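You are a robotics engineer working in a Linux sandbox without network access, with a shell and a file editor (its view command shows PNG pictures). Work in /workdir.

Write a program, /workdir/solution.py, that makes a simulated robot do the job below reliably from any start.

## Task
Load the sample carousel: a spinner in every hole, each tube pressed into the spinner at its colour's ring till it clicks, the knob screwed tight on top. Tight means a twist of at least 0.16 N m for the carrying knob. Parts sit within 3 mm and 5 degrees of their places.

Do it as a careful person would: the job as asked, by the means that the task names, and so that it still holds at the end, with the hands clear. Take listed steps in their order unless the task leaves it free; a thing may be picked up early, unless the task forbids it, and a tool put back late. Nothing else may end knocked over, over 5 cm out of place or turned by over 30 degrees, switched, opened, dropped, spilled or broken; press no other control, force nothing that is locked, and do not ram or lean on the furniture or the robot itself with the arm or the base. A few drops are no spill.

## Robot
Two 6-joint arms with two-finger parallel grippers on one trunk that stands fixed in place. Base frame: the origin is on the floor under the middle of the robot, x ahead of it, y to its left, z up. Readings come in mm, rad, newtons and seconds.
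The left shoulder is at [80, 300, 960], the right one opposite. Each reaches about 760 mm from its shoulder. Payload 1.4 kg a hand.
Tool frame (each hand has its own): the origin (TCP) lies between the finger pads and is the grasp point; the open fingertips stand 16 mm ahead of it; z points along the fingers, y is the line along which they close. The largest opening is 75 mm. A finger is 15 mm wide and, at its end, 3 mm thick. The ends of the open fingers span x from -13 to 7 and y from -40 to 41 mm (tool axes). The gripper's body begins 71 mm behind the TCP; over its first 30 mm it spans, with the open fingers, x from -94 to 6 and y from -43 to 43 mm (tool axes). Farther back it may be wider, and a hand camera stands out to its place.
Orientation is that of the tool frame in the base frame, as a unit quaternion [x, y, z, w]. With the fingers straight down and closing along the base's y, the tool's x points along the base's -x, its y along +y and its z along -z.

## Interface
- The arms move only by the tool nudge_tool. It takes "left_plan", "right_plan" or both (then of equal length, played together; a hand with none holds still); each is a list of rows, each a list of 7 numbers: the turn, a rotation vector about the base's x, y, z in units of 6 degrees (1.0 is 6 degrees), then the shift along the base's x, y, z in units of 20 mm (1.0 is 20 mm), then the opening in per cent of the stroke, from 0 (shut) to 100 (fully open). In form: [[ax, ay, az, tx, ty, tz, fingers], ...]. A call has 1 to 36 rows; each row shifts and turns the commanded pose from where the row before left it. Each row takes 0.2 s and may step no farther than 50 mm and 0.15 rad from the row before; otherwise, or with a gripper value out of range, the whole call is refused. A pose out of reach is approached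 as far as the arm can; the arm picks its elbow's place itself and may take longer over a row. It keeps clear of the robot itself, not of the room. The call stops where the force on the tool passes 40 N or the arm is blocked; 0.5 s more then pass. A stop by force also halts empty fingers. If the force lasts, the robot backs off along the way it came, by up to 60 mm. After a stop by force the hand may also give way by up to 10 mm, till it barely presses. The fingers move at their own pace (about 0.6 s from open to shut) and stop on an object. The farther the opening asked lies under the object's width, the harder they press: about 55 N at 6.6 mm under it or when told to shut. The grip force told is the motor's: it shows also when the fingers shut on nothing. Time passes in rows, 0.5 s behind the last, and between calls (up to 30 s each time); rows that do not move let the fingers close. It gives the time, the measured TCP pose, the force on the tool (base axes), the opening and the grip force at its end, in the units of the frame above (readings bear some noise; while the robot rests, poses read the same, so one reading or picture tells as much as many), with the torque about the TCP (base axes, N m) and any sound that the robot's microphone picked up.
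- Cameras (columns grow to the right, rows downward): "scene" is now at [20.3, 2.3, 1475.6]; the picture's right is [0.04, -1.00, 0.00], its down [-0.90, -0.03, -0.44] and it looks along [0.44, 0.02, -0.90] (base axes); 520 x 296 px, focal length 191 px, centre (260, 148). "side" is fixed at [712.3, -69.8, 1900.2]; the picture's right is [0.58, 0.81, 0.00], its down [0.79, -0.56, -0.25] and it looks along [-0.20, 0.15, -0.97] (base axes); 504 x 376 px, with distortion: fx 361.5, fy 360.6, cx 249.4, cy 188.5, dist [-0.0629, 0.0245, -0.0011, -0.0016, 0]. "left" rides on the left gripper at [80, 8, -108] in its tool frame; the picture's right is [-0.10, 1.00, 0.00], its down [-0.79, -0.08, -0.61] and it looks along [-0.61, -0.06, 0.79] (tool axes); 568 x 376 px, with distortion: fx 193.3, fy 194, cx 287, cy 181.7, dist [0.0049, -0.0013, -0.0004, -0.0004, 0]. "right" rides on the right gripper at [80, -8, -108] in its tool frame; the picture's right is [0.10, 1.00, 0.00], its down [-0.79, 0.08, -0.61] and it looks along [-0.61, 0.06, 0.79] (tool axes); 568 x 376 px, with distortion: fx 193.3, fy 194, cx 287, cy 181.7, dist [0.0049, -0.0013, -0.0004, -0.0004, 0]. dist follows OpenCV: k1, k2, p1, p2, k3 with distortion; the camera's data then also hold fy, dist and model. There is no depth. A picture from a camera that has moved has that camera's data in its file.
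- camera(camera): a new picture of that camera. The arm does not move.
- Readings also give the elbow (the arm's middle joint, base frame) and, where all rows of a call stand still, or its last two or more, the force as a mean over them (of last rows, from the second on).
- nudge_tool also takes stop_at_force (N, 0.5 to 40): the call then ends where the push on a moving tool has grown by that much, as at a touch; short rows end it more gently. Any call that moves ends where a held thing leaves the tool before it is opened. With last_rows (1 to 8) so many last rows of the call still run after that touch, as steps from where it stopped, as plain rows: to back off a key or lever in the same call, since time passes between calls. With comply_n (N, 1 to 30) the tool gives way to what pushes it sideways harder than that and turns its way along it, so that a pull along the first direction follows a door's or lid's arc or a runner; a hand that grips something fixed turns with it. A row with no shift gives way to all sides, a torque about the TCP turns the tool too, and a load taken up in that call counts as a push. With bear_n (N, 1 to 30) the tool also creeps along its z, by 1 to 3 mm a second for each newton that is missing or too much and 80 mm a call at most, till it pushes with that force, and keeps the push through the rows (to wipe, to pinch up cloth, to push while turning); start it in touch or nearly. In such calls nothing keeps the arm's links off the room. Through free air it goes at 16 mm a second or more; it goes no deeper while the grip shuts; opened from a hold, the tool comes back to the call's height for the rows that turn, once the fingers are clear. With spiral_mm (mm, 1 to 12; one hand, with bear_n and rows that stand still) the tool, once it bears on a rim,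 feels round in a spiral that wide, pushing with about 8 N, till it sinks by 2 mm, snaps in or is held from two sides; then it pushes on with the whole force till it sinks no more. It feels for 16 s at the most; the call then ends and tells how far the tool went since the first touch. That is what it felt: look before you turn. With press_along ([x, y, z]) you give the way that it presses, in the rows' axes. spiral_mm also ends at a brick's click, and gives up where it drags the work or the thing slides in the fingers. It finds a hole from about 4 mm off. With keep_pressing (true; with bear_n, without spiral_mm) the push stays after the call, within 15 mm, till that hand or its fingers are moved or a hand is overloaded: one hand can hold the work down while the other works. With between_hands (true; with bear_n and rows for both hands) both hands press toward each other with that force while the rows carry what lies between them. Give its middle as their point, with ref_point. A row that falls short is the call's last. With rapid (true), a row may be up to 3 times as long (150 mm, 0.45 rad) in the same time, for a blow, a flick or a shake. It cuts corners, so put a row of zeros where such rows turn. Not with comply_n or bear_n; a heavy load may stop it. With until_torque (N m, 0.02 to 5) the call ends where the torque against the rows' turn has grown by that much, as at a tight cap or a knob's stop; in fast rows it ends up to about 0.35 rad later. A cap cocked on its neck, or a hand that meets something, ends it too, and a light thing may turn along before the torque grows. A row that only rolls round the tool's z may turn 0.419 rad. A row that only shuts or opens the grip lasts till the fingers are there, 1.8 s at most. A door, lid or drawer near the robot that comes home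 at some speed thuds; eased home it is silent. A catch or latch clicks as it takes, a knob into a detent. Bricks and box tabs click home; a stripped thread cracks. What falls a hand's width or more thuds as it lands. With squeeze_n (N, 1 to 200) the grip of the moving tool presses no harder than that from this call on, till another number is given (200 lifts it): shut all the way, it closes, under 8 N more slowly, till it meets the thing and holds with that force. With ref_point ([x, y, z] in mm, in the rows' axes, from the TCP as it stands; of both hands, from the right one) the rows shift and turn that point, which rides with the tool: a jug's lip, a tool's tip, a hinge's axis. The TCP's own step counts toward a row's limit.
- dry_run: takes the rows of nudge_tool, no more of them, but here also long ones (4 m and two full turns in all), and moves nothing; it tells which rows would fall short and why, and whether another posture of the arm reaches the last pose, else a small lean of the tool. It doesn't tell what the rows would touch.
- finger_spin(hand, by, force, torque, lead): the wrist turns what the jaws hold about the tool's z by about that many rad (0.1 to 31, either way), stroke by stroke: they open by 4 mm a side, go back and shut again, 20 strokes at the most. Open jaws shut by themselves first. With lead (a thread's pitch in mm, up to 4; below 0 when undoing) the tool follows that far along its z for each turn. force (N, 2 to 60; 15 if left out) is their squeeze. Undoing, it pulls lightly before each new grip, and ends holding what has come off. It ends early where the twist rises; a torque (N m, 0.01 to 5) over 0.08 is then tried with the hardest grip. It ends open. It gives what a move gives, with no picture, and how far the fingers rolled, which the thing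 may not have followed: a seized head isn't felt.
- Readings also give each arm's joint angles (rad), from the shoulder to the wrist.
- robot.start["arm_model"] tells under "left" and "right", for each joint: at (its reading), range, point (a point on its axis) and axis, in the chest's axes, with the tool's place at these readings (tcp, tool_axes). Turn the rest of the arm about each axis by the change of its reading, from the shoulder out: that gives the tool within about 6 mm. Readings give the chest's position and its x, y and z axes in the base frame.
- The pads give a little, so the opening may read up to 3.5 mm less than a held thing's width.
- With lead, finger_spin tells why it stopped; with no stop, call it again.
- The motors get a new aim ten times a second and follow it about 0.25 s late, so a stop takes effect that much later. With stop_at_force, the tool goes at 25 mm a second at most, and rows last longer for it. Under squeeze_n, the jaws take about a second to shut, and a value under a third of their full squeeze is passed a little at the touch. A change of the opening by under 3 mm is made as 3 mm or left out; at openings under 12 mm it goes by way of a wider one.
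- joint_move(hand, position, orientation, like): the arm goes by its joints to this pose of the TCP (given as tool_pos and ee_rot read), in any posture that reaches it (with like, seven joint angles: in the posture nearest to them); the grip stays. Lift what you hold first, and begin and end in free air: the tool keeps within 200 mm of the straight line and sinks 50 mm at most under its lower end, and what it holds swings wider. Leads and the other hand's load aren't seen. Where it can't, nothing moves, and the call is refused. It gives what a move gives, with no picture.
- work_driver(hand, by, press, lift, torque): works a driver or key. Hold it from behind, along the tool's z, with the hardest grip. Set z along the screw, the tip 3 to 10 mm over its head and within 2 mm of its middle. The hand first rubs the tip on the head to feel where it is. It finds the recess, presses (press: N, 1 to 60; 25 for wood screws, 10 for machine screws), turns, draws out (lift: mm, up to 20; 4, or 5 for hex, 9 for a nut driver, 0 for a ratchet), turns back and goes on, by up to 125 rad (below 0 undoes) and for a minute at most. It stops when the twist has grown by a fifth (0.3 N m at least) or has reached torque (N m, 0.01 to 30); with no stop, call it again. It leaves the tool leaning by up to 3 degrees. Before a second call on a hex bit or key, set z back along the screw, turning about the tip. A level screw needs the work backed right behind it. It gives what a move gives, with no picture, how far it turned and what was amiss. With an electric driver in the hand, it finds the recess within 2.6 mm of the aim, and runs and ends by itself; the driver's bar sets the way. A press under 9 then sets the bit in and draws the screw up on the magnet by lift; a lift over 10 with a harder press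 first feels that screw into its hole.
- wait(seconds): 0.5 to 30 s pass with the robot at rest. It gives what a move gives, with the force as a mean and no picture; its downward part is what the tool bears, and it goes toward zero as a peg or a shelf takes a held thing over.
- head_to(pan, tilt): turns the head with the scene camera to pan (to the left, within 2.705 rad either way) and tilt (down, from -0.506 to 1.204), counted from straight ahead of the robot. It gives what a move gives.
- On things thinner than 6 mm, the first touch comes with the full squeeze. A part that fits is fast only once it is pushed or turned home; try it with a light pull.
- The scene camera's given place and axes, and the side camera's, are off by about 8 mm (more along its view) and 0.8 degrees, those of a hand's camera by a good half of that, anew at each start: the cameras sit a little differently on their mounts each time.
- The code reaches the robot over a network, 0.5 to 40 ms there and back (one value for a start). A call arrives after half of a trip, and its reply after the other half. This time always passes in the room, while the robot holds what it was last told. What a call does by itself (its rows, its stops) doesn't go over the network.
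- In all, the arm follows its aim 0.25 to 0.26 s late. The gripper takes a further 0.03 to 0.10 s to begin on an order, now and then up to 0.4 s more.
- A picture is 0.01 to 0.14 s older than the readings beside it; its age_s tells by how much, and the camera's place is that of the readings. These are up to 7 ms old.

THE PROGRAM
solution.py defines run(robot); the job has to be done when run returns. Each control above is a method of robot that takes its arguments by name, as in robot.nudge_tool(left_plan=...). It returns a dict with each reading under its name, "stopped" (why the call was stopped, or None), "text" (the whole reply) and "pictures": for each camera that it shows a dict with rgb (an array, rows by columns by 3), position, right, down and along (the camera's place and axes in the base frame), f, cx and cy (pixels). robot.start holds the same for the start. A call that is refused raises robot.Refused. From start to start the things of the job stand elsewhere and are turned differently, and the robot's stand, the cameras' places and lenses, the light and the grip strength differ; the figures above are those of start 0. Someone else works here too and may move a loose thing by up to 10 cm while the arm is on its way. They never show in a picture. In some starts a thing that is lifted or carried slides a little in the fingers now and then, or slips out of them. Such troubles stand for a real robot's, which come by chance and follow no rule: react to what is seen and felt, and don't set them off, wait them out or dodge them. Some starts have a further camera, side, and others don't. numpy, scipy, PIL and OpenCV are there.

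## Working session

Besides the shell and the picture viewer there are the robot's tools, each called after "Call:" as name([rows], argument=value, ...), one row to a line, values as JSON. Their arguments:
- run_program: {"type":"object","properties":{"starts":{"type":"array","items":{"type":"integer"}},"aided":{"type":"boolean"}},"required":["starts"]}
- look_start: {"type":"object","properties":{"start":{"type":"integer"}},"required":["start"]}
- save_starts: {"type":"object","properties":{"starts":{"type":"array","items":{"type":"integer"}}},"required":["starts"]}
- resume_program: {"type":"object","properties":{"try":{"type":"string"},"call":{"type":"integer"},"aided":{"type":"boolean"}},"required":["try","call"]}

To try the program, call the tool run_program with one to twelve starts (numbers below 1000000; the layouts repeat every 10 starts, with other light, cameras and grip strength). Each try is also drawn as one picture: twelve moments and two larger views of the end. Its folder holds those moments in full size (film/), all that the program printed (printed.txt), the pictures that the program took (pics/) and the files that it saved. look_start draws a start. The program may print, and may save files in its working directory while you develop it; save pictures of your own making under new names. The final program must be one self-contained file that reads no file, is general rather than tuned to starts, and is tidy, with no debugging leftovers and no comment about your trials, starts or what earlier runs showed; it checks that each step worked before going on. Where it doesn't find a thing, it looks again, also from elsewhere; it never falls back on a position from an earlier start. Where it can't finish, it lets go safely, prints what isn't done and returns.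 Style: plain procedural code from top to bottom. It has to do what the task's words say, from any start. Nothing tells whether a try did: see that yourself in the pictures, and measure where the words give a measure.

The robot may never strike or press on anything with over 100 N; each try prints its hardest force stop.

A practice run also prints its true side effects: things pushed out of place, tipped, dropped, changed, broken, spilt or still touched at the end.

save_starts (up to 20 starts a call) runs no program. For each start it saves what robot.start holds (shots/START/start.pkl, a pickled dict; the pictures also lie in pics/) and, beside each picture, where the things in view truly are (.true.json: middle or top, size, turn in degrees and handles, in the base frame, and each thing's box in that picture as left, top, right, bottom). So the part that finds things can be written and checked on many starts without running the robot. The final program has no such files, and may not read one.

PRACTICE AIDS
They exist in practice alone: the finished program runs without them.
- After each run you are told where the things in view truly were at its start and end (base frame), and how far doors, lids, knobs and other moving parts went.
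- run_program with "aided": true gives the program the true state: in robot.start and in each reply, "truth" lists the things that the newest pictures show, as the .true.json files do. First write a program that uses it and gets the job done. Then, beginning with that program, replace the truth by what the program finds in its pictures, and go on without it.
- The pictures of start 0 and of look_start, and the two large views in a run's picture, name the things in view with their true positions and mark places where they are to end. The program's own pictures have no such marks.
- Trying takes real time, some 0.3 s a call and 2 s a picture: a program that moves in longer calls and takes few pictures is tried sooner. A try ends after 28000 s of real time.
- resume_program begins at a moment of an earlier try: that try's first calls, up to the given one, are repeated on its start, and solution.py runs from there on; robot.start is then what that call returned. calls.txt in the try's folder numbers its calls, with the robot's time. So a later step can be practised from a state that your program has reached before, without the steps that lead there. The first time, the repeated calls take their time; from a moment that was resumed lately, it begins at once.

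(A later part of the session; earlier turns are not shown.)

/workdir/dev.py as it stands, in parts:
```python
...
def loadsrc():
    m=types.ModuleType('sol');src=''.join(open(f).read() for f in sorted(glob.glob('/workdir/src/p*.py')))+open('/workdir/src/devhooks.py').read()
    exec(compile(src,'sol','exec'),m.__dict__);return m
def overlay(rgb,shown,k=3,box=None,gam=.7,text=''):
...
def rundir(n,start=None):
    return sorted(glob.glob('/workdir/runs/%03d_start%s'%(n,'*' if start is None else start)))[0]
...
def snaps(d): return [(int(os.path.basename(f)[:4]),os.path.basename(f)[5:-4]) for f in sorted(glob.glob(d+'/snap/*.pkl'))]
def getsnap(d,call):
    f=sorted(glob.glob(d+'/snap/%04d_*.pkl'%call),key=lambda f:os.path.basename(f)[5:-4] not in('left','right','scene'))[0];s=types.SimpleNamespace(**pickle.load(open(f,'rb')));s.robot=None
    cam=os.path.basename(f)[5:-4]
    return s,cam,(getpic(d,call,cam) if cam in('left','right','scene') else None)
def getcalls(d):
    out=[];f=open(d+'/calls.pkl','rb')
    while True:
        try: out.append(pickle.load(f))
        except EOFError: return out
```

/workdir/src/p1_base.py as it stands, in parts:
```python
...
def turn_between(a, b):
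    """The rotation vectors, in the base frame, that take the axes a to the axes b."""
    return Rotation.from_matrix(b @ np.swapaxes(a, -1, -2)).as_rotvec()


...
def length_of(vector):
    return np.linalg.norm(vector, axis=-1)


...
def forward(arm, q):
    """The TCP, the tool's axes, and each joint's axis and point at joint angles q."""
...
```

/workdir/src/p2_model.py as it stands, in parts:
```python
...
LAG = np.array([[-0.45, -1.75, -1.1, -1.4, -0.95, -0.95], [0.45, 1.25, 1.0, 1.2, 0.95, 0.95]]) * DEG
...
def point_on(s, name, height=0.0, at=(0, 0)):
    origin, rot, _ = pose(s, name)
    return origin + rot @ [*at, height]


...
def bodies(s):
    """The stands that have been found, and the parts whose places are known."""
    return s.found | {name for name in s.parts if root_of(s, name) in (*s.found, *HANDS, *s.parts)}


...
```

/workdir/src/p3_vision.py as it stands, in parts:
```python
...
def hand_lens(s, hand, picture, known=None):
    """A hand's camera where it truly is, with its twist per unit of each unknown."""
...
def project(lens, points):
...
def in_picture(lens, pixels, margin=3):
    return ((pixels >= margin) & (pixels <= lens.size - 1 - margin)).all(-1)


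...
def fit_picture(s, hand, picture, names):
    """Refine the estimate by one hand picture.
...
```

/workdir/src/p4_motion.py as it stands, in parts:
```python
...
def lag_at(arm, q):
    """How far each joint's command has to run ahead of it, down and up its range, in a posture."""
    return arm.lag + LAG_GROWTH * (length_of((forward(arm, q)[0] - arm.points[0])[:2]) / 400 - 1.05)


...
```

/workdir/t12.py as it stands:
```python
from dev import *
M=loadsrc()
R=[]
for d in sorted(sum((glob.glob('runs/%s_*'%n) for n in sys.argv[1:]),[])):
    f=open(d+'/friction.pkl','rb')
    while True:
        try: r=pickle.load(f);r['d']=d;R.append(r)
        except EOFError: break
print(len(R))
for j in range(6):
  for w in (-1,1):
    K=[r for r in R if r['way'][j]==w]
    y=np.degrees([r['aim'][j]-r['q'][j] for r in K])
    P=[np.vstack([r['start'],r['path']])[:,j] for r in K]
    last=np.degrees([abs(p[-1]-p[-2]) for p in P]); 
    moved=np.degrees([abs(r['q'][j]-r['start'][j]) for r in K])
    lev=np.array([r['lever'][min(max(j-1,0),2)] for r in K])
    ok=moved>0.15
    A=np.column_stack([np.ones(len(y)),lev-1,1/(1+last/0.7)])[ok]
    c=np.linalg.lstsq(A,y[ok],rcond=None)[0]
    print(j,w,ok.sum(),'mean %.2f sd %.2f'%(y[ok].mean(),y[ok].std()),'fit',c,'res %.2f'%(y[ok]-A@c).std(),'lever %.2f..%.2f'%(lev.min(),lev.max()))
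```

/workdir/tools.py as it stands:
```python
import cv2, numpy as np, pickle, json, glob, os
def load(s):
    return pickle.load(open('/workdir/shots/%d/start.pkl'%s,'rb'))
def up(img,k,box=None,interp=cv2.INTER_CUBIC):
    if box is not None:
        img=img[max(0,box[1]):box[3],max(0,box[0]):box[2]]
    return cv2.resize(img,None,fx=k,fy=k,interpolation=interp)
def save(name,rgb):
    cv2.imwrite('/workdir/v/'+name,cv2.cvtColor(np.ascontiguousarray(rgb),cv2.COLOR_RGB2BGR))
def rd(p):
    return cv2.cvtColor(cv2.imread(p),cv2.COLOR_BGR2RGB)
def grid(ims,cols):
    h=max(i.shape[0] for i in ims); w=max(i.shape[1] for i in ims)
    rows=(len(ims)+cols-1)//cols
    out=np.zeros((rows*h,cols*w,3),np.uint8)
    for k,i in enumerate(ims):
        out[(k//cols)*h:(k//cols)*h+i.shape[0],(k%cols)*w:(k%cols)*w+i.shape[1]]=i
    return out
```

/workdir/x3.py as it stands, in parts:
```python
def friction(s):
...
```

```bash
cd /workdir; grep -E "PLAN|SETBACK|TEXT|ENTER|LOWERED|SEATED|PRESS|push|KNOB|STROKE|MISSING" runs/020_start28/log.txt | sed 's/np.float64//g' | cut -c1-200 | tail -90
```

```text
[185 645s] SEATED spinner 4 [((0.5970149253731343), (67.0)), ((0.5476190476190477), (126.0))] [ 0.01 -0.17  0.59  0.07  0.02]
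[185 646s] PLAN spinner 3 to 6 left cost 0.36 tilt 48.00 depth 39.22
[217 764s] ENTER [  1.2    0.95 -14.9 ] F [1.9, -0.8, 0.6] in hand [-1.39  0.32  0.25  0.2  -2.3 ]
[218 769s] LOWERED [ -0.23  -0.05 -37.89] of 39.22 [-2.5, 0.7, -1.1]
[222 775s] SEATED spinner 3 [((0.725), (80.0)), ((0.732824427480916), (131.0))] [ 0.27 -0.22  0.42  0.01  0.05]
[222 775s] PLAN spinner 2 to 0 left cost 0.37 tilt 48.00 depth 39.22
[242 824s] ENTER [  1.21  -0.04 -16.54] F [0.8, -1.0, -0.8] in hand [-1.56  0.19  0.44  1.05 -1.89]
[243 827s] LOWERED [  0.71  -0.71 -36.59] of 39.22 [-0.3, 0.3, 0.4]
[247 833s] SEATED spinner 2 [((0.5606060606060606), (66.0)), ((0.6618705035971223), (139.0))] [-0.24 -0.15  1.23  0.36  1.51]
[247 833s] PLAN spinner 1 to 7 left cost 0.32 tilt 51.00 depth 39.22
[272 893s] ENTER [  1.83   0.39 -15.82] F [2.2, -1.6, -0.1] in hand [-3.03  0.17  0.97 -0.29 -4.27]
[273 897s] LOWERED [  0.5   -0.59 -37.4 ] of 39.22 [-1.9, 0.5, -0.4]
[277 903s] SEATED spinner 1 [((0.6133333333333333), (75.0)), ((0.5294117647058824), (119.0))] [ 0.13 -0.12  0.91  0.39  0.74]
[277 903s] PLAN green tube to 3 right cost 3.00 tilt 81.00 depth 41.06
[315 1006s] ENTER [ -1.03   0.42 -14.42] F [2.2, 1.8, 0.1] in hand [ 1.39 -0.19  0.74  0.1   1.5 ]
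[316 1012s] LOWERED [ -1.83  -0.67 -39.33] of 41.06 [0.1, -0.6, -0.4]
[320 1019s] SEATED green tube [((0.75), (32.0)), ((0.0), (0.0))] [-0.   -0.07  1.32  0.11  0.01]
[320 1019s] PRESS green tube left 0.71 177.00 48.00
[331 1065s] push 9 False [ 0.06  0.23 -0.23  0.17  0.    0.  ] opening 6.30 [-0.13 -0.62 -1.27]
[332 1076s] TEXT nudge_tool None ['heard: snap']
[332 1076s] push 11.50 True [-0.11  0.4  -0.4   0.29 -0.11  0.  ] opening 6.30 [ 0.5   0.8  -2.19]
[334 1081s] PLAN white tube to 4 right cost 1.25 tilt 78.00 depth 122.68
[337 1090s] SETBACK load_tube (4,) the white tube is not where it was 
[355 1144s] PLAN white tube to 4 right cost 1.24 tilt 78.00 depth 122.68
[358 1154s] SETBACK load_tube (4,) the white tube is not where it was 
[359 1156s] PLAN white tube to 4 right cost 1.25 tilt 78.00 depth 122.68
[394 1249s] ENTER [ -1.27   1.14 -15.37] F [1.9, 1.0, -0.4] in hand [ 1.23 -0.22  7.37 -0.29  2.17]
[395 1262s] LOWERED [  -1.23    0.17 -123.02] of 122.68 [0.7, 0.2, -0.5]
[399 1268s] SEATED white tube [((0.0), (28.0)), ((0.0), (29.0))] [ 0.   -0.01  0.05  0.    0.  ]
[399 1268s] PRESS white tube left 0.74 177.00 54.00
[407 1291s] push 9 False [ 0.    0.   -0.46  0.23  0.11  0.  ] opening 6.50 [ 0.87 -0.    2.68]
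[408 1298s] TEXT nudge_tool None ['heard: snap']
[408 1298s] push 11.50 True [0.   0.   0.   0.29 0.11 0.  ] opening 6.50 [-0.64  0.63 -0.87]
[410 1302s] PLAN yellow tube to 2 left cost 0.46 tilt 54.00 depth 122.68
[460 1438s] ENTER [  0.45  -1.46 -13.74] F [2.9, -1.5, 1.4] in hand [ 1.31  0.1   0.57 -0.17  0.24]
[461 1460s] LOWERED [   0.63   -1.17 -121.06] of 122.68 [0.4, -0.3, 0.2]
[465 1468s] SEATED yellow tube [((0.6666666666666666), (33.0)), ((0.6451612903225806), (62.0))] [-0.09  0.2   2.13 -0.59 -0.1 ]
[465 1469s] PRESS yellow tube left 0.70 177.00 39.00
[475 1497s] push 9 False [0.   0.   0.   0.06 0.11 0.  ] opening 6.80 [-0.1   0.38 -0.13]
[476 1506s] TEXT nudge_tool None ['heard: snap']
[476 1506s] push 11.50 True [ 0.11  0.    0.34 -0.34  0.23  0.  ] opening 6.80 [-0.13 -0.48 -1.53]
[478 1512s] PLAN purple tube to 5 right cost 0.99 tilt 63.00 depth 122.68
[515 1627s] ENTER [ -0.8   -0.54 -13.16] F [2.8, 0.5, 1.0] in hand [ 1.01 -0.23  0.    0.37  0.56]
[516 1641s] LOWERED [   0.95    1.1  -122.55] of 122.68 [0.5, 0.0, 0.9]
[520 1647s] SEATED purple tube [((0.90625), (32.0)), ((0.5873015873015873), (63.0))] [ 0.03 -0.19  1.53  0.32  0.12]
[520 1647s] PRESS purple tube right 0.72 177.00 51.00
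[528 1672s] push 9 False [-0.17  0.    0.23 -0.52 -0.11  0.  ] opening 6.80 [ 1.52 -0.96 -0.25]
[529 1681s] TEXT nudge_tool None ['heard: snap']
[529 1681s] push 11.50 True [-0.17  0.    0.63 -1.09 -0.11  0.  ] opening 6.80 [ 1.95 -0.74 -1.55]
[531 1686s] PLAN blue tube to 1 right cost 0.67 tilt 69.00 depth 122.68
[559 1789s] ENTER [ -1.15  -0.05 -12.76] F [0.4, 0.6, -0.5] in hand [ 3.23 -0.14  1.29  0.02  2.52]
[560 1802s] LOWERED [   1.96    1.02 -120.66] of 122.68 [-0.3, 0.6, 1.2]
[564 1808s] SEATED blue tube [((0.78125), (32.0)), ((0.5970149253731343), (67.0))] [ 0.02  0.01  1.59 -0.15 -0.27]
[564 1809s] PRESS blue tube left 0.70 177.00 39.00
[576 1838s] push 9 False [0.   0.   0.11 0.   0.06 0.  ] opening 7.00 [-0.41  0.32 -0.74]
[577 1847s] push 11.50 False [0.   0.   0.11 0.   0.17 0.  ] opening 7.00 [-0.3   0.63 -0.75]
[578 1854s] TEXT nudge_tool None ['heard: snap']
[578 1854s] push 14 True [ 0.11  0.    0.29 -0.17  0.17  0.  ] opening 6.80 [-0.76 -0.32 -1.5 ]
[580 1857s] PLAN orange tube to 6 right cost 0.46 tilt 54.00 depth 122.68
[624 1984s] ENTER [ -0.55   0.02 -15.42] F [0.7, 0.6, 0.1] in hand [ 1.51 -0.11  0.3   0.26  1.56]
[625 1996s] LOWERED [   0.52    1.72 -119.88] of 122.68 [-0.3, -0.1, 1.3]
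[629 2003s] SEATED orange tube [((0.8387096774193549), (31.0)), ((0.6363636363636364), (66.0))] [-0.14 -0.09  1.44  0.09 -0.31]
[629 2003s] PRESS orange tube left 0.70 177.00 39.00
[644 2036s] push 9 False [ 0.    0.11 -0.06  0.11  0.    0.  ] opening 6.70 [-0.22  0.13 -1.  ]
[645 2043s] push 11.50 False [0.   0.11 0.   0.11 0.   0.  ] opening 6.70 [-0.39  0.24 -1.38]
[646 2049s] TEXT nudge_tool None ['heard: snap']
[646 2049s] push 14 True [ 0.    0.29 -0.29  0.11  0.    0.  ] opening 6.70 [ 0.42 -0.25 -1.21]
[648 2052s] PLAN red tube to 0 right cost 0.47 tilt 57.00 depth 122.68
[700 2182s] ENTER [  0.41  -0.75 -16.96] F [1.1, 0.3, 0.6] in hand [ 2.59  0.05  0.72 -0.1   0.67]
[701 2197s] LOWERED [   1.2     3.12 -120.34] of 122.68 [-0.1, -0.1, -0.1]
[705 2204s] SEATED red tube [((0.8), (40.0)), ((0.5645161290322581), (62.0))] [-0.28 -0.01  1.12 -0.01 -0.86]
[705 2204s] PRESS red tube left 0.70 177.00 39.00
[716 2231s] push 9 False [-0.06  0.    0.    0.    0.11 -0.06] opening 6.80 [ 0.38  0.8  -0.01]
[717 2237s] push 11.50 False [-0.06  0.    0.   -0.11  0.11 -0.06] opening 6.80 [0.76 0.62 0.23]
[718 2242s] TEXT nudge_tool None ['heard: snap']
[718 2242s] push 14 True [ 0.    0.11  0.   -0.11  0.11 -0.06] opening 6.80 [ 0.51  0.18 -0.74]
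[720 2246s] PLAN black tube to 7 right cost 0.46 tilt 51.00 depth 122.68
[754 2344s] ENTER [ -0.77  -1.63 -15.37] F [-0.8, 0.1, -2.1] in hand [1.97 0.14 0.54 0.13 0.45]
[755 2363s] LOWERED [   2.14    0.44 -120.36] of 122.68 [0.9, -0.8, -0.1]
[759 2370s] SEATED black tube [((0.7777777777777778), (27.0)), ((0.4576271186440678), (59.0))] [-0.33 -0.04  2.08  0.15 -0.38]
[759 2370s] PRESS black tube right 0.70 177.00 39.00
[767 2392s] push 9 False [ 0.    0.    0.11 -0.17  0.11  0.  ] opening 6.80 [ 0.37 -0.15 -0.41]
[768 2400s] TEXT nudge_tool None ['heard: snap']
[768 2400s] push 11.50 True [-0.11  0.11  0.11 -0.29  0.11  0.  ] opening 6.80 [ 1.33 -0.85 -1.28]
[770 2404s] PLAN knob to None left cost 0.12 tilt 51.00 depth 8.00
[777 2422s] look left blueT:0.85/26 carousel:0.07/44 knob:0.85/106 redT:0.59/17 S2:0.12/16 S3:0.09/11 S4:0.14/29 S6:0.14/14 S8:0.44/18 ROOTS carousel:0.31/177 knob:0.78/106 tube rack:0.20/60 MISSING {
[805 2502s] ENTER [-0.13 -0.1  -2.26] F [1.8, -1.8, 1.9] in hand [-0.61 -0.11 -3.26  0.16 -2.17]
[811 2519s] KNOB ON ((0.8666666666666667), (60.0)) 7.65
[813 2526s] TEXT nudge_tool None ["left hand out of reach, approached as far as the arm can: row 2 (row 2: the arm can't take that pose from this posture; short by 4.0 mm and 0.052 rad)"]
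[813 2526s] SETBACK tighten_knob () the left arm stopped: out of reach 
```

```bash
cd /workdir; cat > t17.py <<'E'
from dev import *
M=loadsrc()
def view(run,start,call,k=2):
    s,cam,pic=getsnap(rundir(run,start),call)
    r=M.fit_picture(s,cam,pic,sorted(M.bodies(s)))
    return overlay(pic['rgb'],s.shown,k=k,text='%d/%d call %d'%(run,start,call))
if __name__=='__main__':
    a=[tuple(map(int,x.split(','))) for x in sys.argv[1:]]
    ims=[view(*x) for x in a]
    if len(ims)%2: ims.append(ims[0]*0)
    save('t17.png',np.vstack([np.hstack(ims[i:i+2]) for i in range(0,len(ims),2)]))
E
python t17.py 20,20,110 20,26,70 20,28,777 20,28,337
```

```text
(no output)
```

View /workdir/v/t17.png

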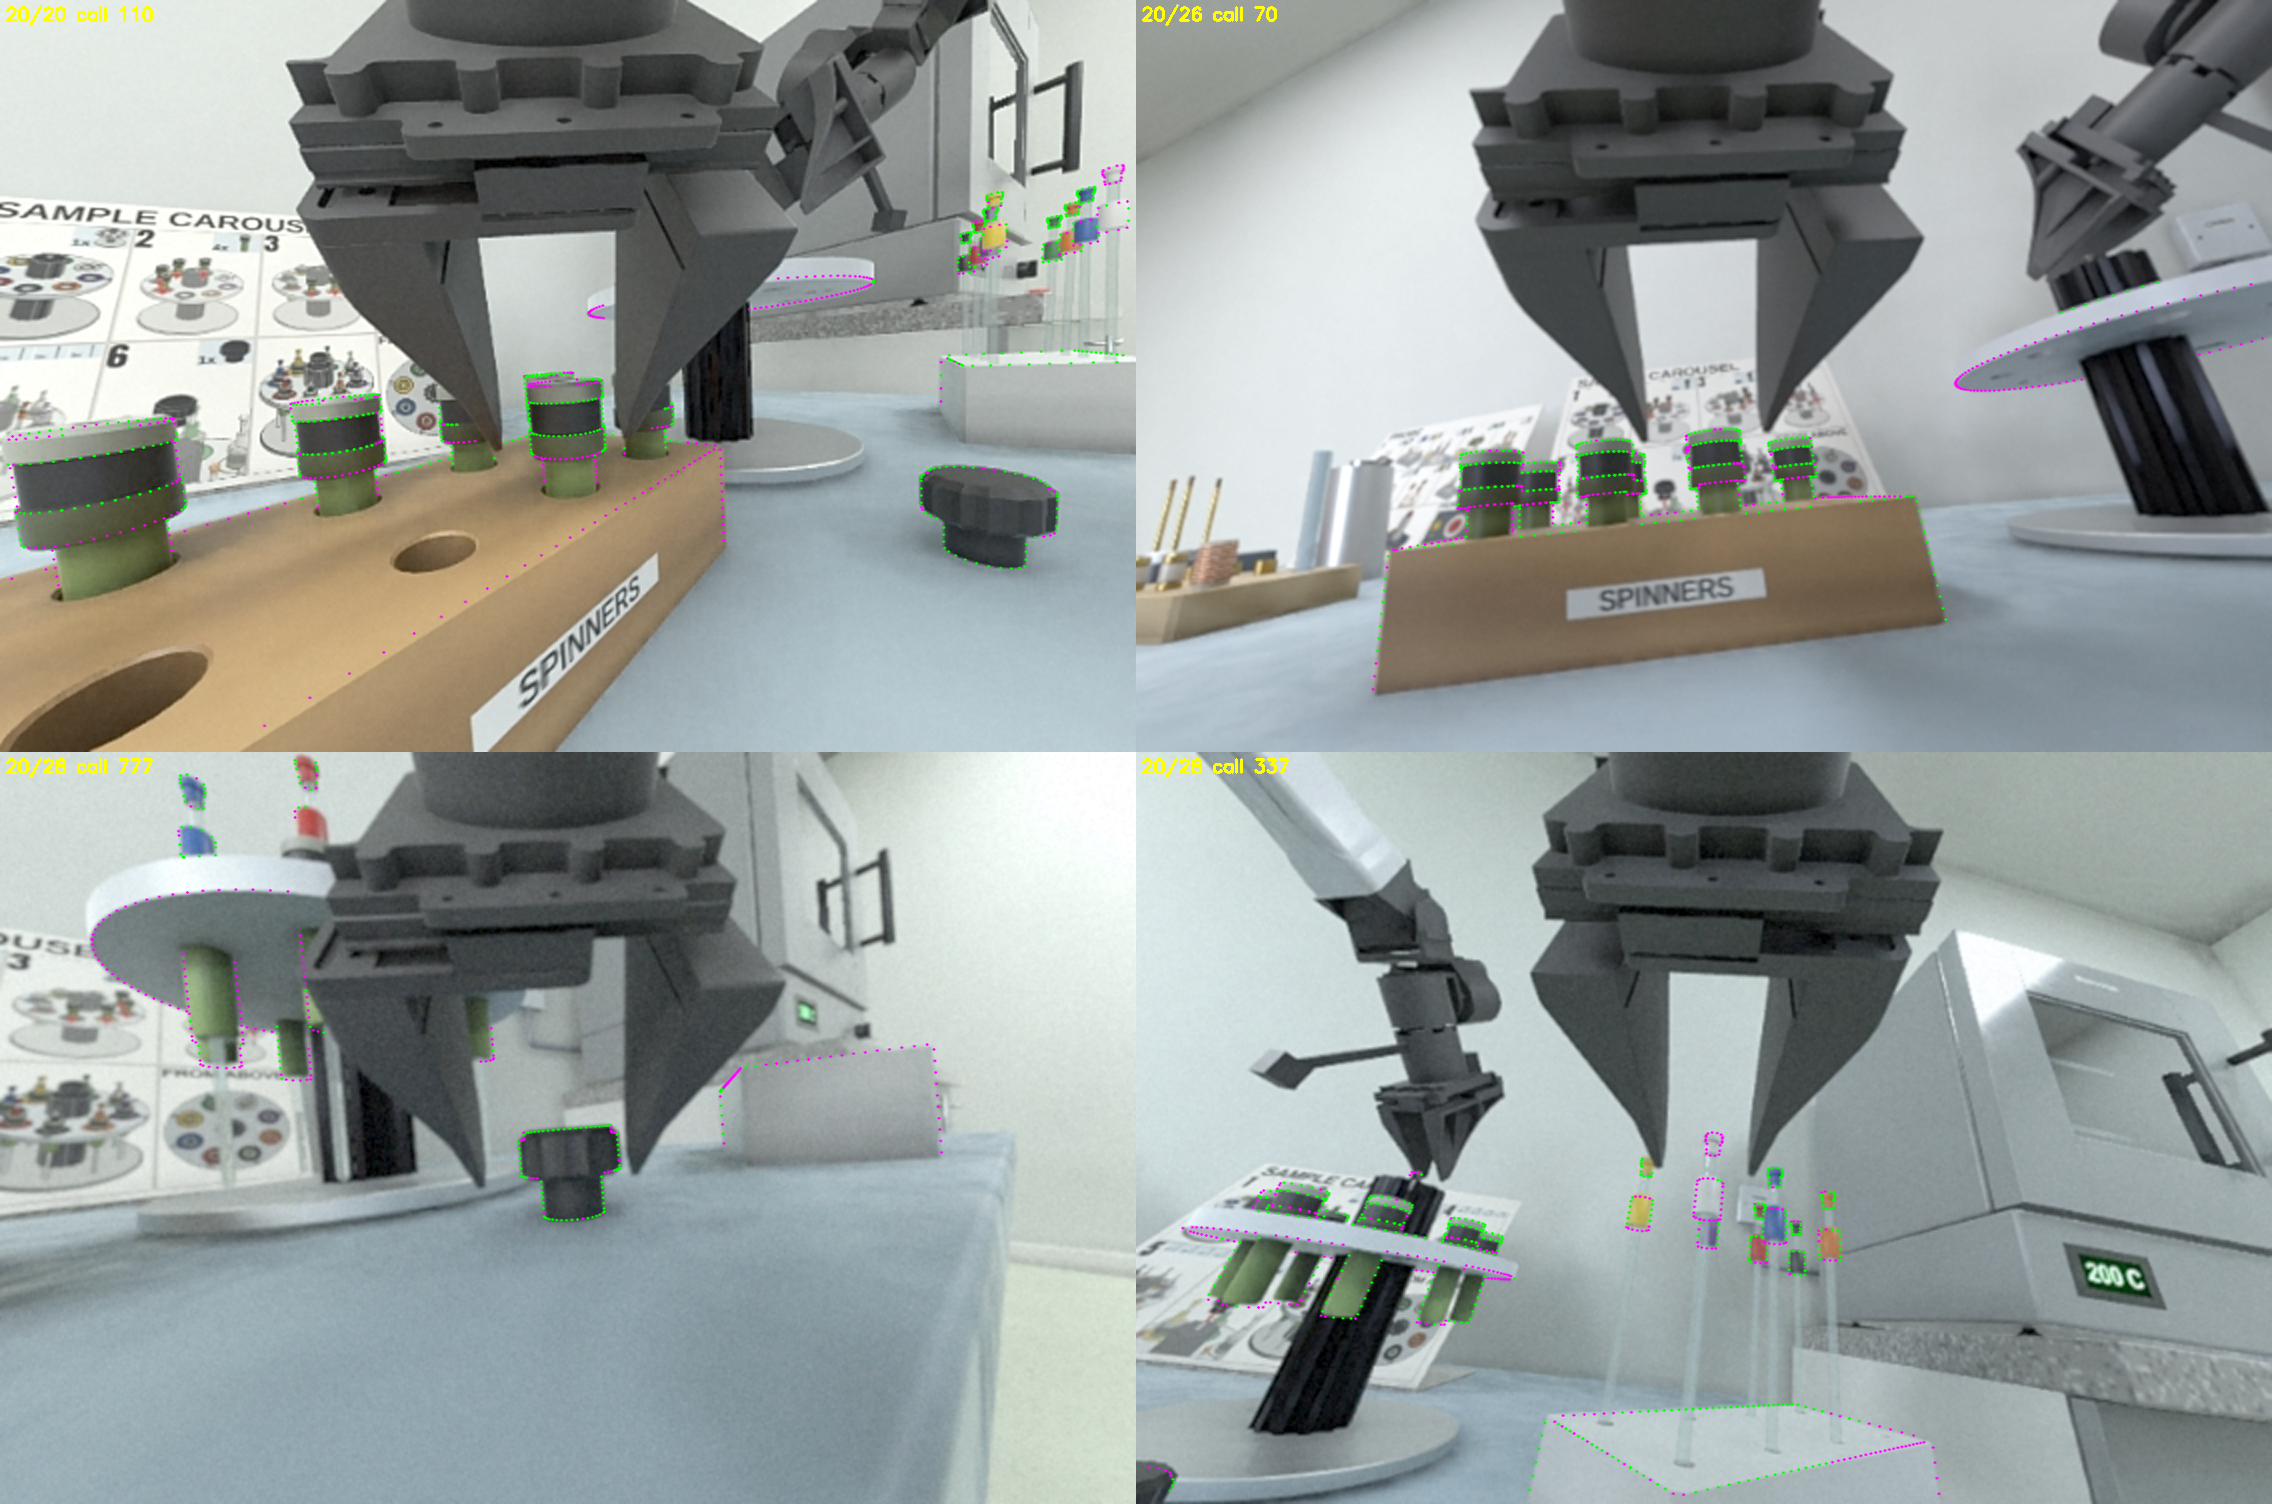

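```bash
cd /workdir; cat > t18.py <<'E'
from dev import *
M=loadsrc()
ims=[]
for start,calls in ((28,range(335,412)),(23,range(340,370)),(20,(110,113)),(29,range(20,40))):
    d=rundir(20,start);n=0
    for c,t in snaps(d):
        if c in calls and t in M.HANDS:
            s,cam,pic=getsnap(d,c)
            if 'white tube' not in s.parts: continue
            p=M.point_on(s,'white tube',160);lens=M.hand_lens(s,cam,pic);u=M.project(lens,p[None])[0]
            if not M.in_picture(lens,u,32) or M.length_of(p-lens.at)>330: continue
            n+=1
            if start==28 and n%2: continue
            x,y=u.round().astype(int)
            im=np.ascontiguousarray(up(pic['rgb'],4,(x-22,y-32,x+22,y+32))[::-1,::-1]);cv2.putText(im,'%d/%d %s'%(start,c,cam[0]),(3,14),0,.5,(255,0,0),1);ims.append(im)
ims=ims[:40];print(len(ims))
while len(ims)%10: ims.append(ims[0]*0)
save('t18.png',np.vstack([np.hstack(ims[i:i+10]) for i in range(0,len(ims),10)]))
E
python t18.py
```

```text
24
```

View /workdir/v/t18.png

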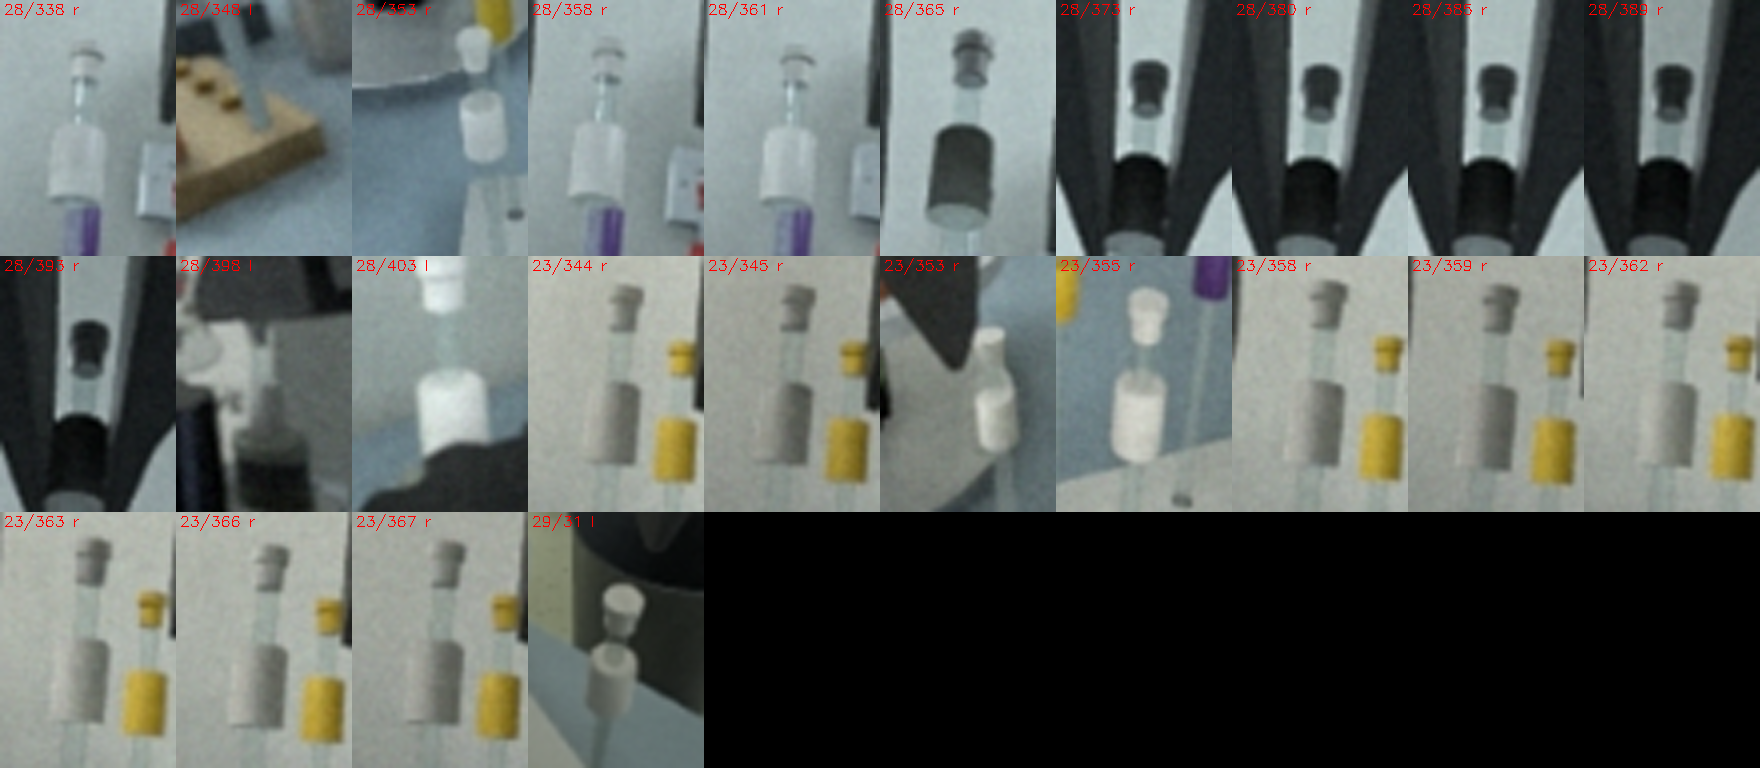

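```bash
cd /workdir; tail -22 runs/020_start29/log.txt | cut -c1-260; echo; tail -24 runs/020_start28/log.txt | cut -c1-260; python - <<'E'
from dev import *
M=loadsrc()
for st,n in ((29,86),(28,813)):
    C=getcalls(rundir(20,st))
    for c,name,kw,o in C:
        if n-3<=c<=n and name!='camera':
            print(c,name,np.array(o['left_joint angles']),np.array(o['left_tool_pos']), 'R',np.array(o['right_joint angles']))
            if c==n: print(np.array(kw['left_plan'])[:4])
    s,_,_=getsnap(rundir(20,st),n); a=s.arms['left']; print(a.low,a.high,a.lag/M.DEG)
E
```

```text
  File "solution.py", line 1840, in load_spinner
    load_part(s, [name for name in SPINNERS if s.parts[name].on != "carousel"], hole)
    ~~~~~~~~~^^^^^^^^^^^^^^^^^^^^^^^^^^^^^^^^^^^^^^^^^^^^^^^^^^^^^^^^^^^^^^^^^^^^^^^^
  File "solution.py", line 1834, in load_part
    take(s, plan)
    ~~~~^^^^^^^^^
  File "solution.py", line 1496, in take
    reach_round(s, hand, name, grip.height, rot, 2.5)
    ~~~~~~~~~~~^^^^^^^^^^^^^^^^^^^^^^^^^^^^^^^^^^^^^^
  File "solution.py", line 1470, in reach_round
    glide(s, hand, point_on(s, name, height), rot, step=9)
    ~~~~~^^^^^^^^^^^^^^^^^^^^^^^^^^^^^^^^^^^^^^^^^^^^^^^^^
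  File "solution.py", line 978, in glide
    follow(s, hand, line(s, hand, tcp, true_tool(s, hand)[1] if rot is None else rot, step), free)
    ~~~~~~^^^^^^^^^^^^^^^^^^^^^^^^^^^^^^^^^^^^^^^^^^^^^^^^^^^^^^^^^^^^^^^^^^^^^^^^^^^^^^^^^^^^^^^^
  File "solution.py", line 954, in follow
    send(s, hand, [taken_up, *aims, *[aims[-1]] * 3, rest])
    ~~~~^^^^^^^^^^^^^^^^^^^^^^^^^^^^^^^^^^^^^^^^^^^^^^^^^^^
  File "solution.py", line 925, in send
    raise Setback(f"the {hand} arm stopped: {reply['stopped'] or 'out of reach'}")
<run_path>.Setback: the left arm stopped: out of reach


  File "solution.py", line 1860, in run
    persist(s, tighten_knob)
    ~~~~~~~^^^^^^^^^^^^^^^^^
  File "solution.py", line 1817, in persist
    return step(s, *arguments)
  File "solution.py", line 1772, in tighten_knob
    come_near(s, hand, "knob", centre() + 28 * UP, first, grip.opening)
    ~~~~~~~~~^^^^^^^^^^^^^^^^^^^^^^^^^^^^^^^^^^^^^^^^^^^^^^^^^^^^^^^^^^
  File "solution.py", line 1483, in come_near
    go_first(s, hand, joints_for(s, hand, tcp, rot))
    ~~~~~~~~^^^^^^^^^^^^^^^^^^^^^^^^^^^^^^^^^^^^^^^^
  File "solution.py", line 1446, in go_first
    travel(s, hand, goal)
    ~~~~~~^^^^^^^^^^^^^^^
  File "solution.py", line 1002, in travel
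    follow(s, hand, route(s, hand, goal))
    ~~~~~~^^^^^^^^^^^^^^^^^^^^^^^^^^^^^^^
  File "solution.py", line 954, in follow
    send(s, hand, [taken_up, *aims, *[aims[-1]] * 3, rest])
    ~~~~^^^^^^^^^^^^^^^^^^^^^^^^^^^^^^^^^^^^^^^^^^^^^^^^^^^
  File "solution.py", line 925, in send
    raise Setback(f"the {hand} arm stopped: {reply['stopped'] or 'out of reach'}")
<run_path>.Setback: the left arm stopped: out of reach

84 nudge_tool [-1.1   0.08  0.    2.56 -0.08  1.68  0.19] [188.6 577.2 810.6] R [ 0.7   0.78  0.    0.91  0.31  1.11 -0.15]
86 nudge_tool [-1.1   0.08  0.    2.56 -0.07  1.68  0.2 ] [188.3 576.  810.5] R [ 0.7   0.78  0.    0.91  0.31  1.11 -0.15]
[[-0.7   0.11 -0.16 -0.11 -0.71 -0.31 56.  ]
 [-0.7   0.09 -0.15 -0.13 -0.75 -0.25 56.  ]
 [ 0.14  0.04  0.08 -0.09  0.1  -0.04 56.  ]
 [ 0.41  0.07  0.04 -0.06  0.4   0.04 56.  ]]
[-2.58 -1.54  0.44 -1.54  0.03 -2.06] [3.02 2.06 3.05 1.54 3.11 2.06] [[-0.67 -1.49 -1.   -2.14 -0.53 -1.14]
 [ 0.21  2.24  0.99  1.26  1.55  1.  ]]
810 nudge_tool [ 0.24  1.01  0.    0.34  1.24  0.83 -0.9 ] [ 586.8   83.6 1013.7] R [ 0.2   0.6   0.    1.18  0.3   0.99 -0.25]
812 nudge_tool [ 0.24  1.02  0.    0.31  1.25  0.83 -0.9 ] [ 585.7   83.8 1011.2] R [ 0.   -0.7   0.    2.15  1.05  1.57  0.01]
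813 nudge_tool [ 0.26  1.04  0.    0.27  1.26  0.9  -0.84] [ 587.4   79.4 1012.2] R [ 0.   -0.7   0.    2.15  1.05  1.57  0.01]
[[-0.07 -0.62  0.09  0.22 -0.24  1.51 72.  ]
 [ 0.58  0.11  1.1   0.22 -0.07  0.08 72.  ]
 [ 0.48  0.12  1.16  0.2  -0.02 -0.07 72.  ]
 [ 0.38  0.02  1.22  0.19 -0.03  0.02 72.  ]]
[-2.58 -1.54  0.44 -1.54  0.03 -2.06] [3.02 2.06 3.05 1.54 3.11 2.06] [[-0.85 -2.87  0.94 -2.33 -1.12 -1.1 ]
 [ 0.31  0.62  2.5  -0.17  0.63  0.84]]
```

```bash
cd /workdir; grep -v " look " runs/020_start28/log.txt | awk '/^\[7(7[0-9]|[89][0-9]) |^\[8[01][0-9] /' | cut -c1-220; python t12.py 020 2>&1 | tail -30
```

```text
[770 2404s] follow right n 4 move [ 0.01  0.44 -7.45  7.01  0.01 -0.01] miss [-0.01 -0.16  0.34 -0.48 -0.01  0.01] mm [0.62 0.34 0.26]
[770 2404s] PLAN knob to None left cost 0.12 tilt 51.00 depth 8.00
[772 2412s] follow right n 27 move [-34.49 -84.51  70.19  14.04   1.82  -1.78] miss [ 0.97 -0.69  0.29  0.34  0.41  0.57] mm [-2.84  2.5  -0.3 ]
[773 2416s] follow left n 19 move [ -15.85   17.74   47.   -108.54  -47.07  -79.32] miss [-0.42 -0.72  0.5   0.65 -0.03 -0.38] mm [-0.89  4.69  0.71]
[775 2418s] follow left n 1 move [ 0.78  0.61 -0.6  -0.55 -0.15  0.81] miss [ 0.08 -0.5   0.08  0.38 -0.02 -0.18] mm [-0.6 -0.2  2. ]
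[776 2421s] follow left n 6 move [-0.18 10.93 -8.95 -1.94  0.1   0.17] miss [-0.28 -0.16  0.24 -0.35  0.07 -0.11] mm [1.47 2.05 1.06]
[777 2422s] reach miss [ 1.27 -3.86  0.68]
[778 2424s] follow left n 1 move [ 0.54  0.15 -0.2   0.47 -0.25  0.21] miss [ 0.14 -0.15 -0.37  1.02 -0.15 -0.1 ] mm [-0.99 -1.14  0.12]
[779 2425s] reach miss [-0.1   2.81  0.35]
[780 2428s] gripped 34.60 26.10
[781 2431s] follow left n 7 move [ -0.03 -10.06  -0.69  10.68   0.01  -0.  ] miss [-0.31 -0.13 -0.11  0.72 -0.23  0.  ] mm [ 0.06  2.17 -0.36]
[782 2433s] in hand [-0.67  0.03 -0.22  0.16  0.76]
[784 2442s] follow left n 21 move [ -5.53  12.46 -66.72  59.06  28.31  25.26] miss [-0.37  1.63 -2.21  1.5  -0.57 -0.05] mm [ 3.36  0.54 -4.82]
[785 2444s] view right az 80.00 dist 270 dip 14.00 aside -0.55 hidden 0.00
[786 2451s] follow right n 23 move [ 10.58  75.49 -56.59 -42.22 -34.2  -14.52] miss [-0.04 -0.49  0.84 -0.99  0.28 -0.04] mm [ 0.44 -1.05  1.4 ]
[788 2454s] line up: miss [ 3.65 -1.84] gap 24.04 lean 1.31 in hand [-0.35 -0.04 -3.25  0.11 -1.38]
[789 2455s] follow left n 1 move [-0.11  0.01  1.49 -0.03 -0.35  0.52] miss [-0.29 -0.01 -1.49  0.03 -0.28 -0.01] mm [ 4.92 -0.29  9.99]
[789 2455s] steer miss [ 4.83 -0.49] gap 23.62
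[790 2459s] steer miss [-1.67  1.11] gap 19.44
[791 2463s] steer miss [-4.01  2.24] gap 14.25
[792 2466s] steer miss [-0.95  0.58] gap 17.69
[795 2472s] line up: miss [-0.26 -1.76] gap 18.92 lean 0.82 in hand [-0.31 -0.06 -3.31  0.11 -1.54]
[795 2472s] steer miss [-0.26 -1.76] gap 18.92
[796 2475s] steer miss [-1.75 -0.07] gap 17.94
[797 2479s] steer miss [-1.22  1.48] gap 18.23
[798 2482s] steer miss [-0.34  0.7 ] gap 18.87
[801 2488s] line up: miss [ 0.56 -0.56] gap 21.09 lean 0.67 in hand [-0.39 -0.08 -3.28  0.14 -1.61]
[802 2494s] follow left n 8 move [0.  2.7 0.  0.  0.  0. ] miss [ 0.   -0.3   0.11  0.23 -0.06  0.  ] mm [-1.09  0.44  1.57]
[803 2498s] follow left n 2 move [ 0.3  -2.25  5.05 -4.93  0.75  0.16] miss [ 0.05  0.47 -1.27  1.38  0.11  0.01] mm [-0.35 -0.01  0.86]
[805 2502s] ENTER [-0.13 -0.1  -2.26] F [1.8, -1.8, 1.9] in hand [-0.61 -0.11 -3.26  0.16 -2.17]
[806 2511s] follow left n 12 move [-14.11  13.77 -26.33  24.79 -66.71 -73.86] miss [ 0.07  1.12 -2.14  1.33  0.24  0.35] mm [ 0.65 -0.38 -0.65]
[810 2518s] follow left n 3 move [-2.64 -2.18 -1.81  5.85 -1.23 -2.92] miss [ 0.    2.47 -9.59  3.66  0.14 -0.06] mm [ 6.23 -1.16 24.44]
[811 2519s] KNOB ON (np.float64(0.8666666666666667), np.float64(60.0)) 7.65
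[812 2525s] follow right n 23 move [-11.52 -74.43  55.86  42.86  33.51  14.09] miss [ 0.   -0.29  0.11  0.06  0.01  0.29] mm [-0.84  0.19  0.07]
[813 2526s] TEXT nudge_tool None ["left hand out of reach, approached as far as the arm can: row 2 (row 2: the arm can't take that pose from this posture; short by 4.0 mm and 0.052 rad)"]
[813 2526s] SETBACK tighten_knob () the left arm stopped: out of reach 
[813 2526s] FAILED the left arm stopped: out of reach Traceback (most recent call last):
375
0 -1 169 mean -0.66 sd 0.36 fit [-0.86  0.14  0.33] res 0.34 lever 0.42..1.66
0 1 162 mean 0.33 sd 0.20 fit [ 0.33  0.05 -0.02] res 0.20 lever 0.34..1.72
1 -1 105 mean -1.35 sd 1.07 fit [-1.58 -2.02 -0.55] res 0.50 lever 0.42..1.63
1 1 232 mean 1.24 sd 0.54 fit [ 1.21  0.76 -0.2 ] res 0.49 lever 0.34..1.72
2 -1 178 mean -1.01 sd 1.27 fit [-1.49 -0.63  1.22] res 1.25 lever 0.60..1.18
2 1 177 mean 1.00 sd 0.74 fit [ 1.17  1.03 -0.12] res 0.73 lever 0.57..1.19
3 -1 213 mean -1.54 sd 1.11 fit [-1.78  0.05  0.67] res 1.10 lever 0.00..1.13
3 1 139 mean 1.17 sd 0.68 fit [ 1.32  0.22 -0.14] res 0.68 lever -0.04..1.13
4 -1 177 mean -1.09 sd 0.50 fit [-1.61 -0.35  0.61] res 0.47 lever -0.04..1.05
4 1 147 mean 0.90 sd 0.30 fit [ 1.11 -0.05 -0.36] res 0.27 lever -0.04..1.13
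5 -1 159 mean -0.98 sd 0.27 fit [-1.16 -0.01  0.28] res 0.26 lever -0.04..1.06
5 1 167 mean 0.76 sd 0.31 fit [ 1.02  0.14 -0.32] res 0.29 lever -0.04..1.13
```

```bash
cd /workdir; cat t12.py; cat > t19.py <<'E'
from dev import *
M=loadsrc()
d=rundir(int(sys.argv[1]),int(sys.argv[2]));s,_,_=getsnap(d,snaps(d)[-1][0])
f=open(d+'/friction.pkl','rb');R=[]
while True:
    try:R.append(pickle.load(f))
    except EOFError:break
for h in M.HANDS:
    a=s.arms[h];a.lag=M.LAG.copy();rows=[]
    for r in R:
        if r['hand']!=h or (r['way']==0).any() or len(r['path'])<5: continue
        lag=M.lag_at(a,r['q'])[(r['way']+1)//2,range(6)]
        p,ro=M.forward(a,np.array([r['aim'],r['q']+lag]))[:2]
        w=p+ro@M.WRIST_CENTRE
        rows.append([*(w[0]-w[1]),*M.turn_between(ro[1],ro[0])/M.DEG,*((r['aim']-r['q']-lag)/M.DEG)])
    rows=np.array(rows)
    for c in np.array_split(rows,6): print(h,len(c),c.mean(0),'sd',c.std(0)[:3])
E
python t19.py 20 28
```

```text
from dev import *
M=loadsrc()
R=[]
for d in sorted(sum((glob.glob('runs/%s_*'%n) for n in sys.argv[1:]),[])):
    f=open(d+'/friction.pkl','rb')
    while True:
        try: r=pickle.load(f);r['d']=d;R.append(r)
        except EOFError: break
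print(len(R))
for j in range(6):
  for w in (-1,1):
    K=[r for r in R if r['way'][j]==w]
    y=np.degrees([r['aim'][j]-r['q'][j] for r in K])
    P=[np.vstack([r['start'],r['path']])[:,j] for r in K]
    last=np.degrees([abs(p[-1]-p[-2]) for p in P]); 
    moved=np.degrees([abs(r['q'][j]-r['start'][j]) for r in K])
    lev=np.array([r['lever'][min(max(j-1,0),2)] for r in K])
    ok=moved>0.15
    A=np.column_stack([np.ones(len(y)),lev-1,1/(1+last/0.7)])[ok]
    c=np.linalg.lstsq(A,y[ok],rcond=None)[0]
    print(j,w,ok.sum(),'mean %.2f sd %.2f'%(y[ok].mean(),y[ok].std()),'fit',c,'res %.2f'%(y[ok]-A@c).std(),'lever %.2f..%.2f'%(lev.min(),lev.max()))
left 12 [ 0.54  0.49  0.03  0.01 -0.06  0.02 -0.12 -0.04  0.15 -0.18 -0.07 -0.05] sd [1.29 0.57 1.35]
left 12 [ 0.    0.98 -0.55 -0.07 -0.21  0.07 -0.15 -0.01  0.26 -0.46 -0.11 -0.  ] sd [1.   0.65 1.48]
left 11 [-1.81  1.68 -0.76 -0.22 -0.33 -0.05 -0.19 -0.47  0.98 -0.89 -0.24 -0.08] sd [0.77 0.71 1.12]
left 11 [-2.4   1.68 -0.78 -0.16 -0.19 -0.07 -0.09 -0.73  1.37 -0.78 -0.14 -0.02] sd [1.08 1.09 1.74]
left 11 [-2.65  3.64 -0.81 -0.17 -0.05 -0.13 -0.42 -1.01  1.59 -0.63 -0.46 -0.31] sd [0.81 0.58 1.7 ]
left 11 [-2.41  3.39 -0.88 -0.23 -0.16 -0.06 -0.52 -0.71  1.17 -0.57 -0.46 -0.38] sd [1.03 0.98 1.1 ]
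right 9 [ 0.62 -0.54  0.49  0.04  0.22  0.07 -0.05  0.13 -0.13  0.16 -0.08 -0.09] sd [0.99 0.99 1.09]
right 9 [ 0.64 -2.19  0.96 -0.06  0.31 -0.08 -0.33  0.12 -0.38  0.65 -0.19 -0.2 ] sd [0.64 1.8  1.97]
right 9 [ 1.   -1.14  2.01  0.01 -0.15  0.   -0.3  -0.07 -0.39  0.26 -0.22 -0.34] sd [0.68 0.44 1.46]
right 9 [ 1.44 -1.2   2.72  0.07 -0.15  0.06 -0.36  0.02 -0.61  0.35 -0.28 -0.29] sd [0.87 0.9  1.96]
right 9 [ 2.43 -1.44  3.43  0.23 -0.27 -0.05 -0.43  0.1  -0.83  0.41 -0.35 -0.18] sd [0.93 1.31 1.26]
right 9 [ 1.97 -3.49  2.19  0.02  0.01 -0.18 -0.86  0.22 -0.62  0.44 -0.44 -0.5 ] sd [0.85 0.62 1.58]
```

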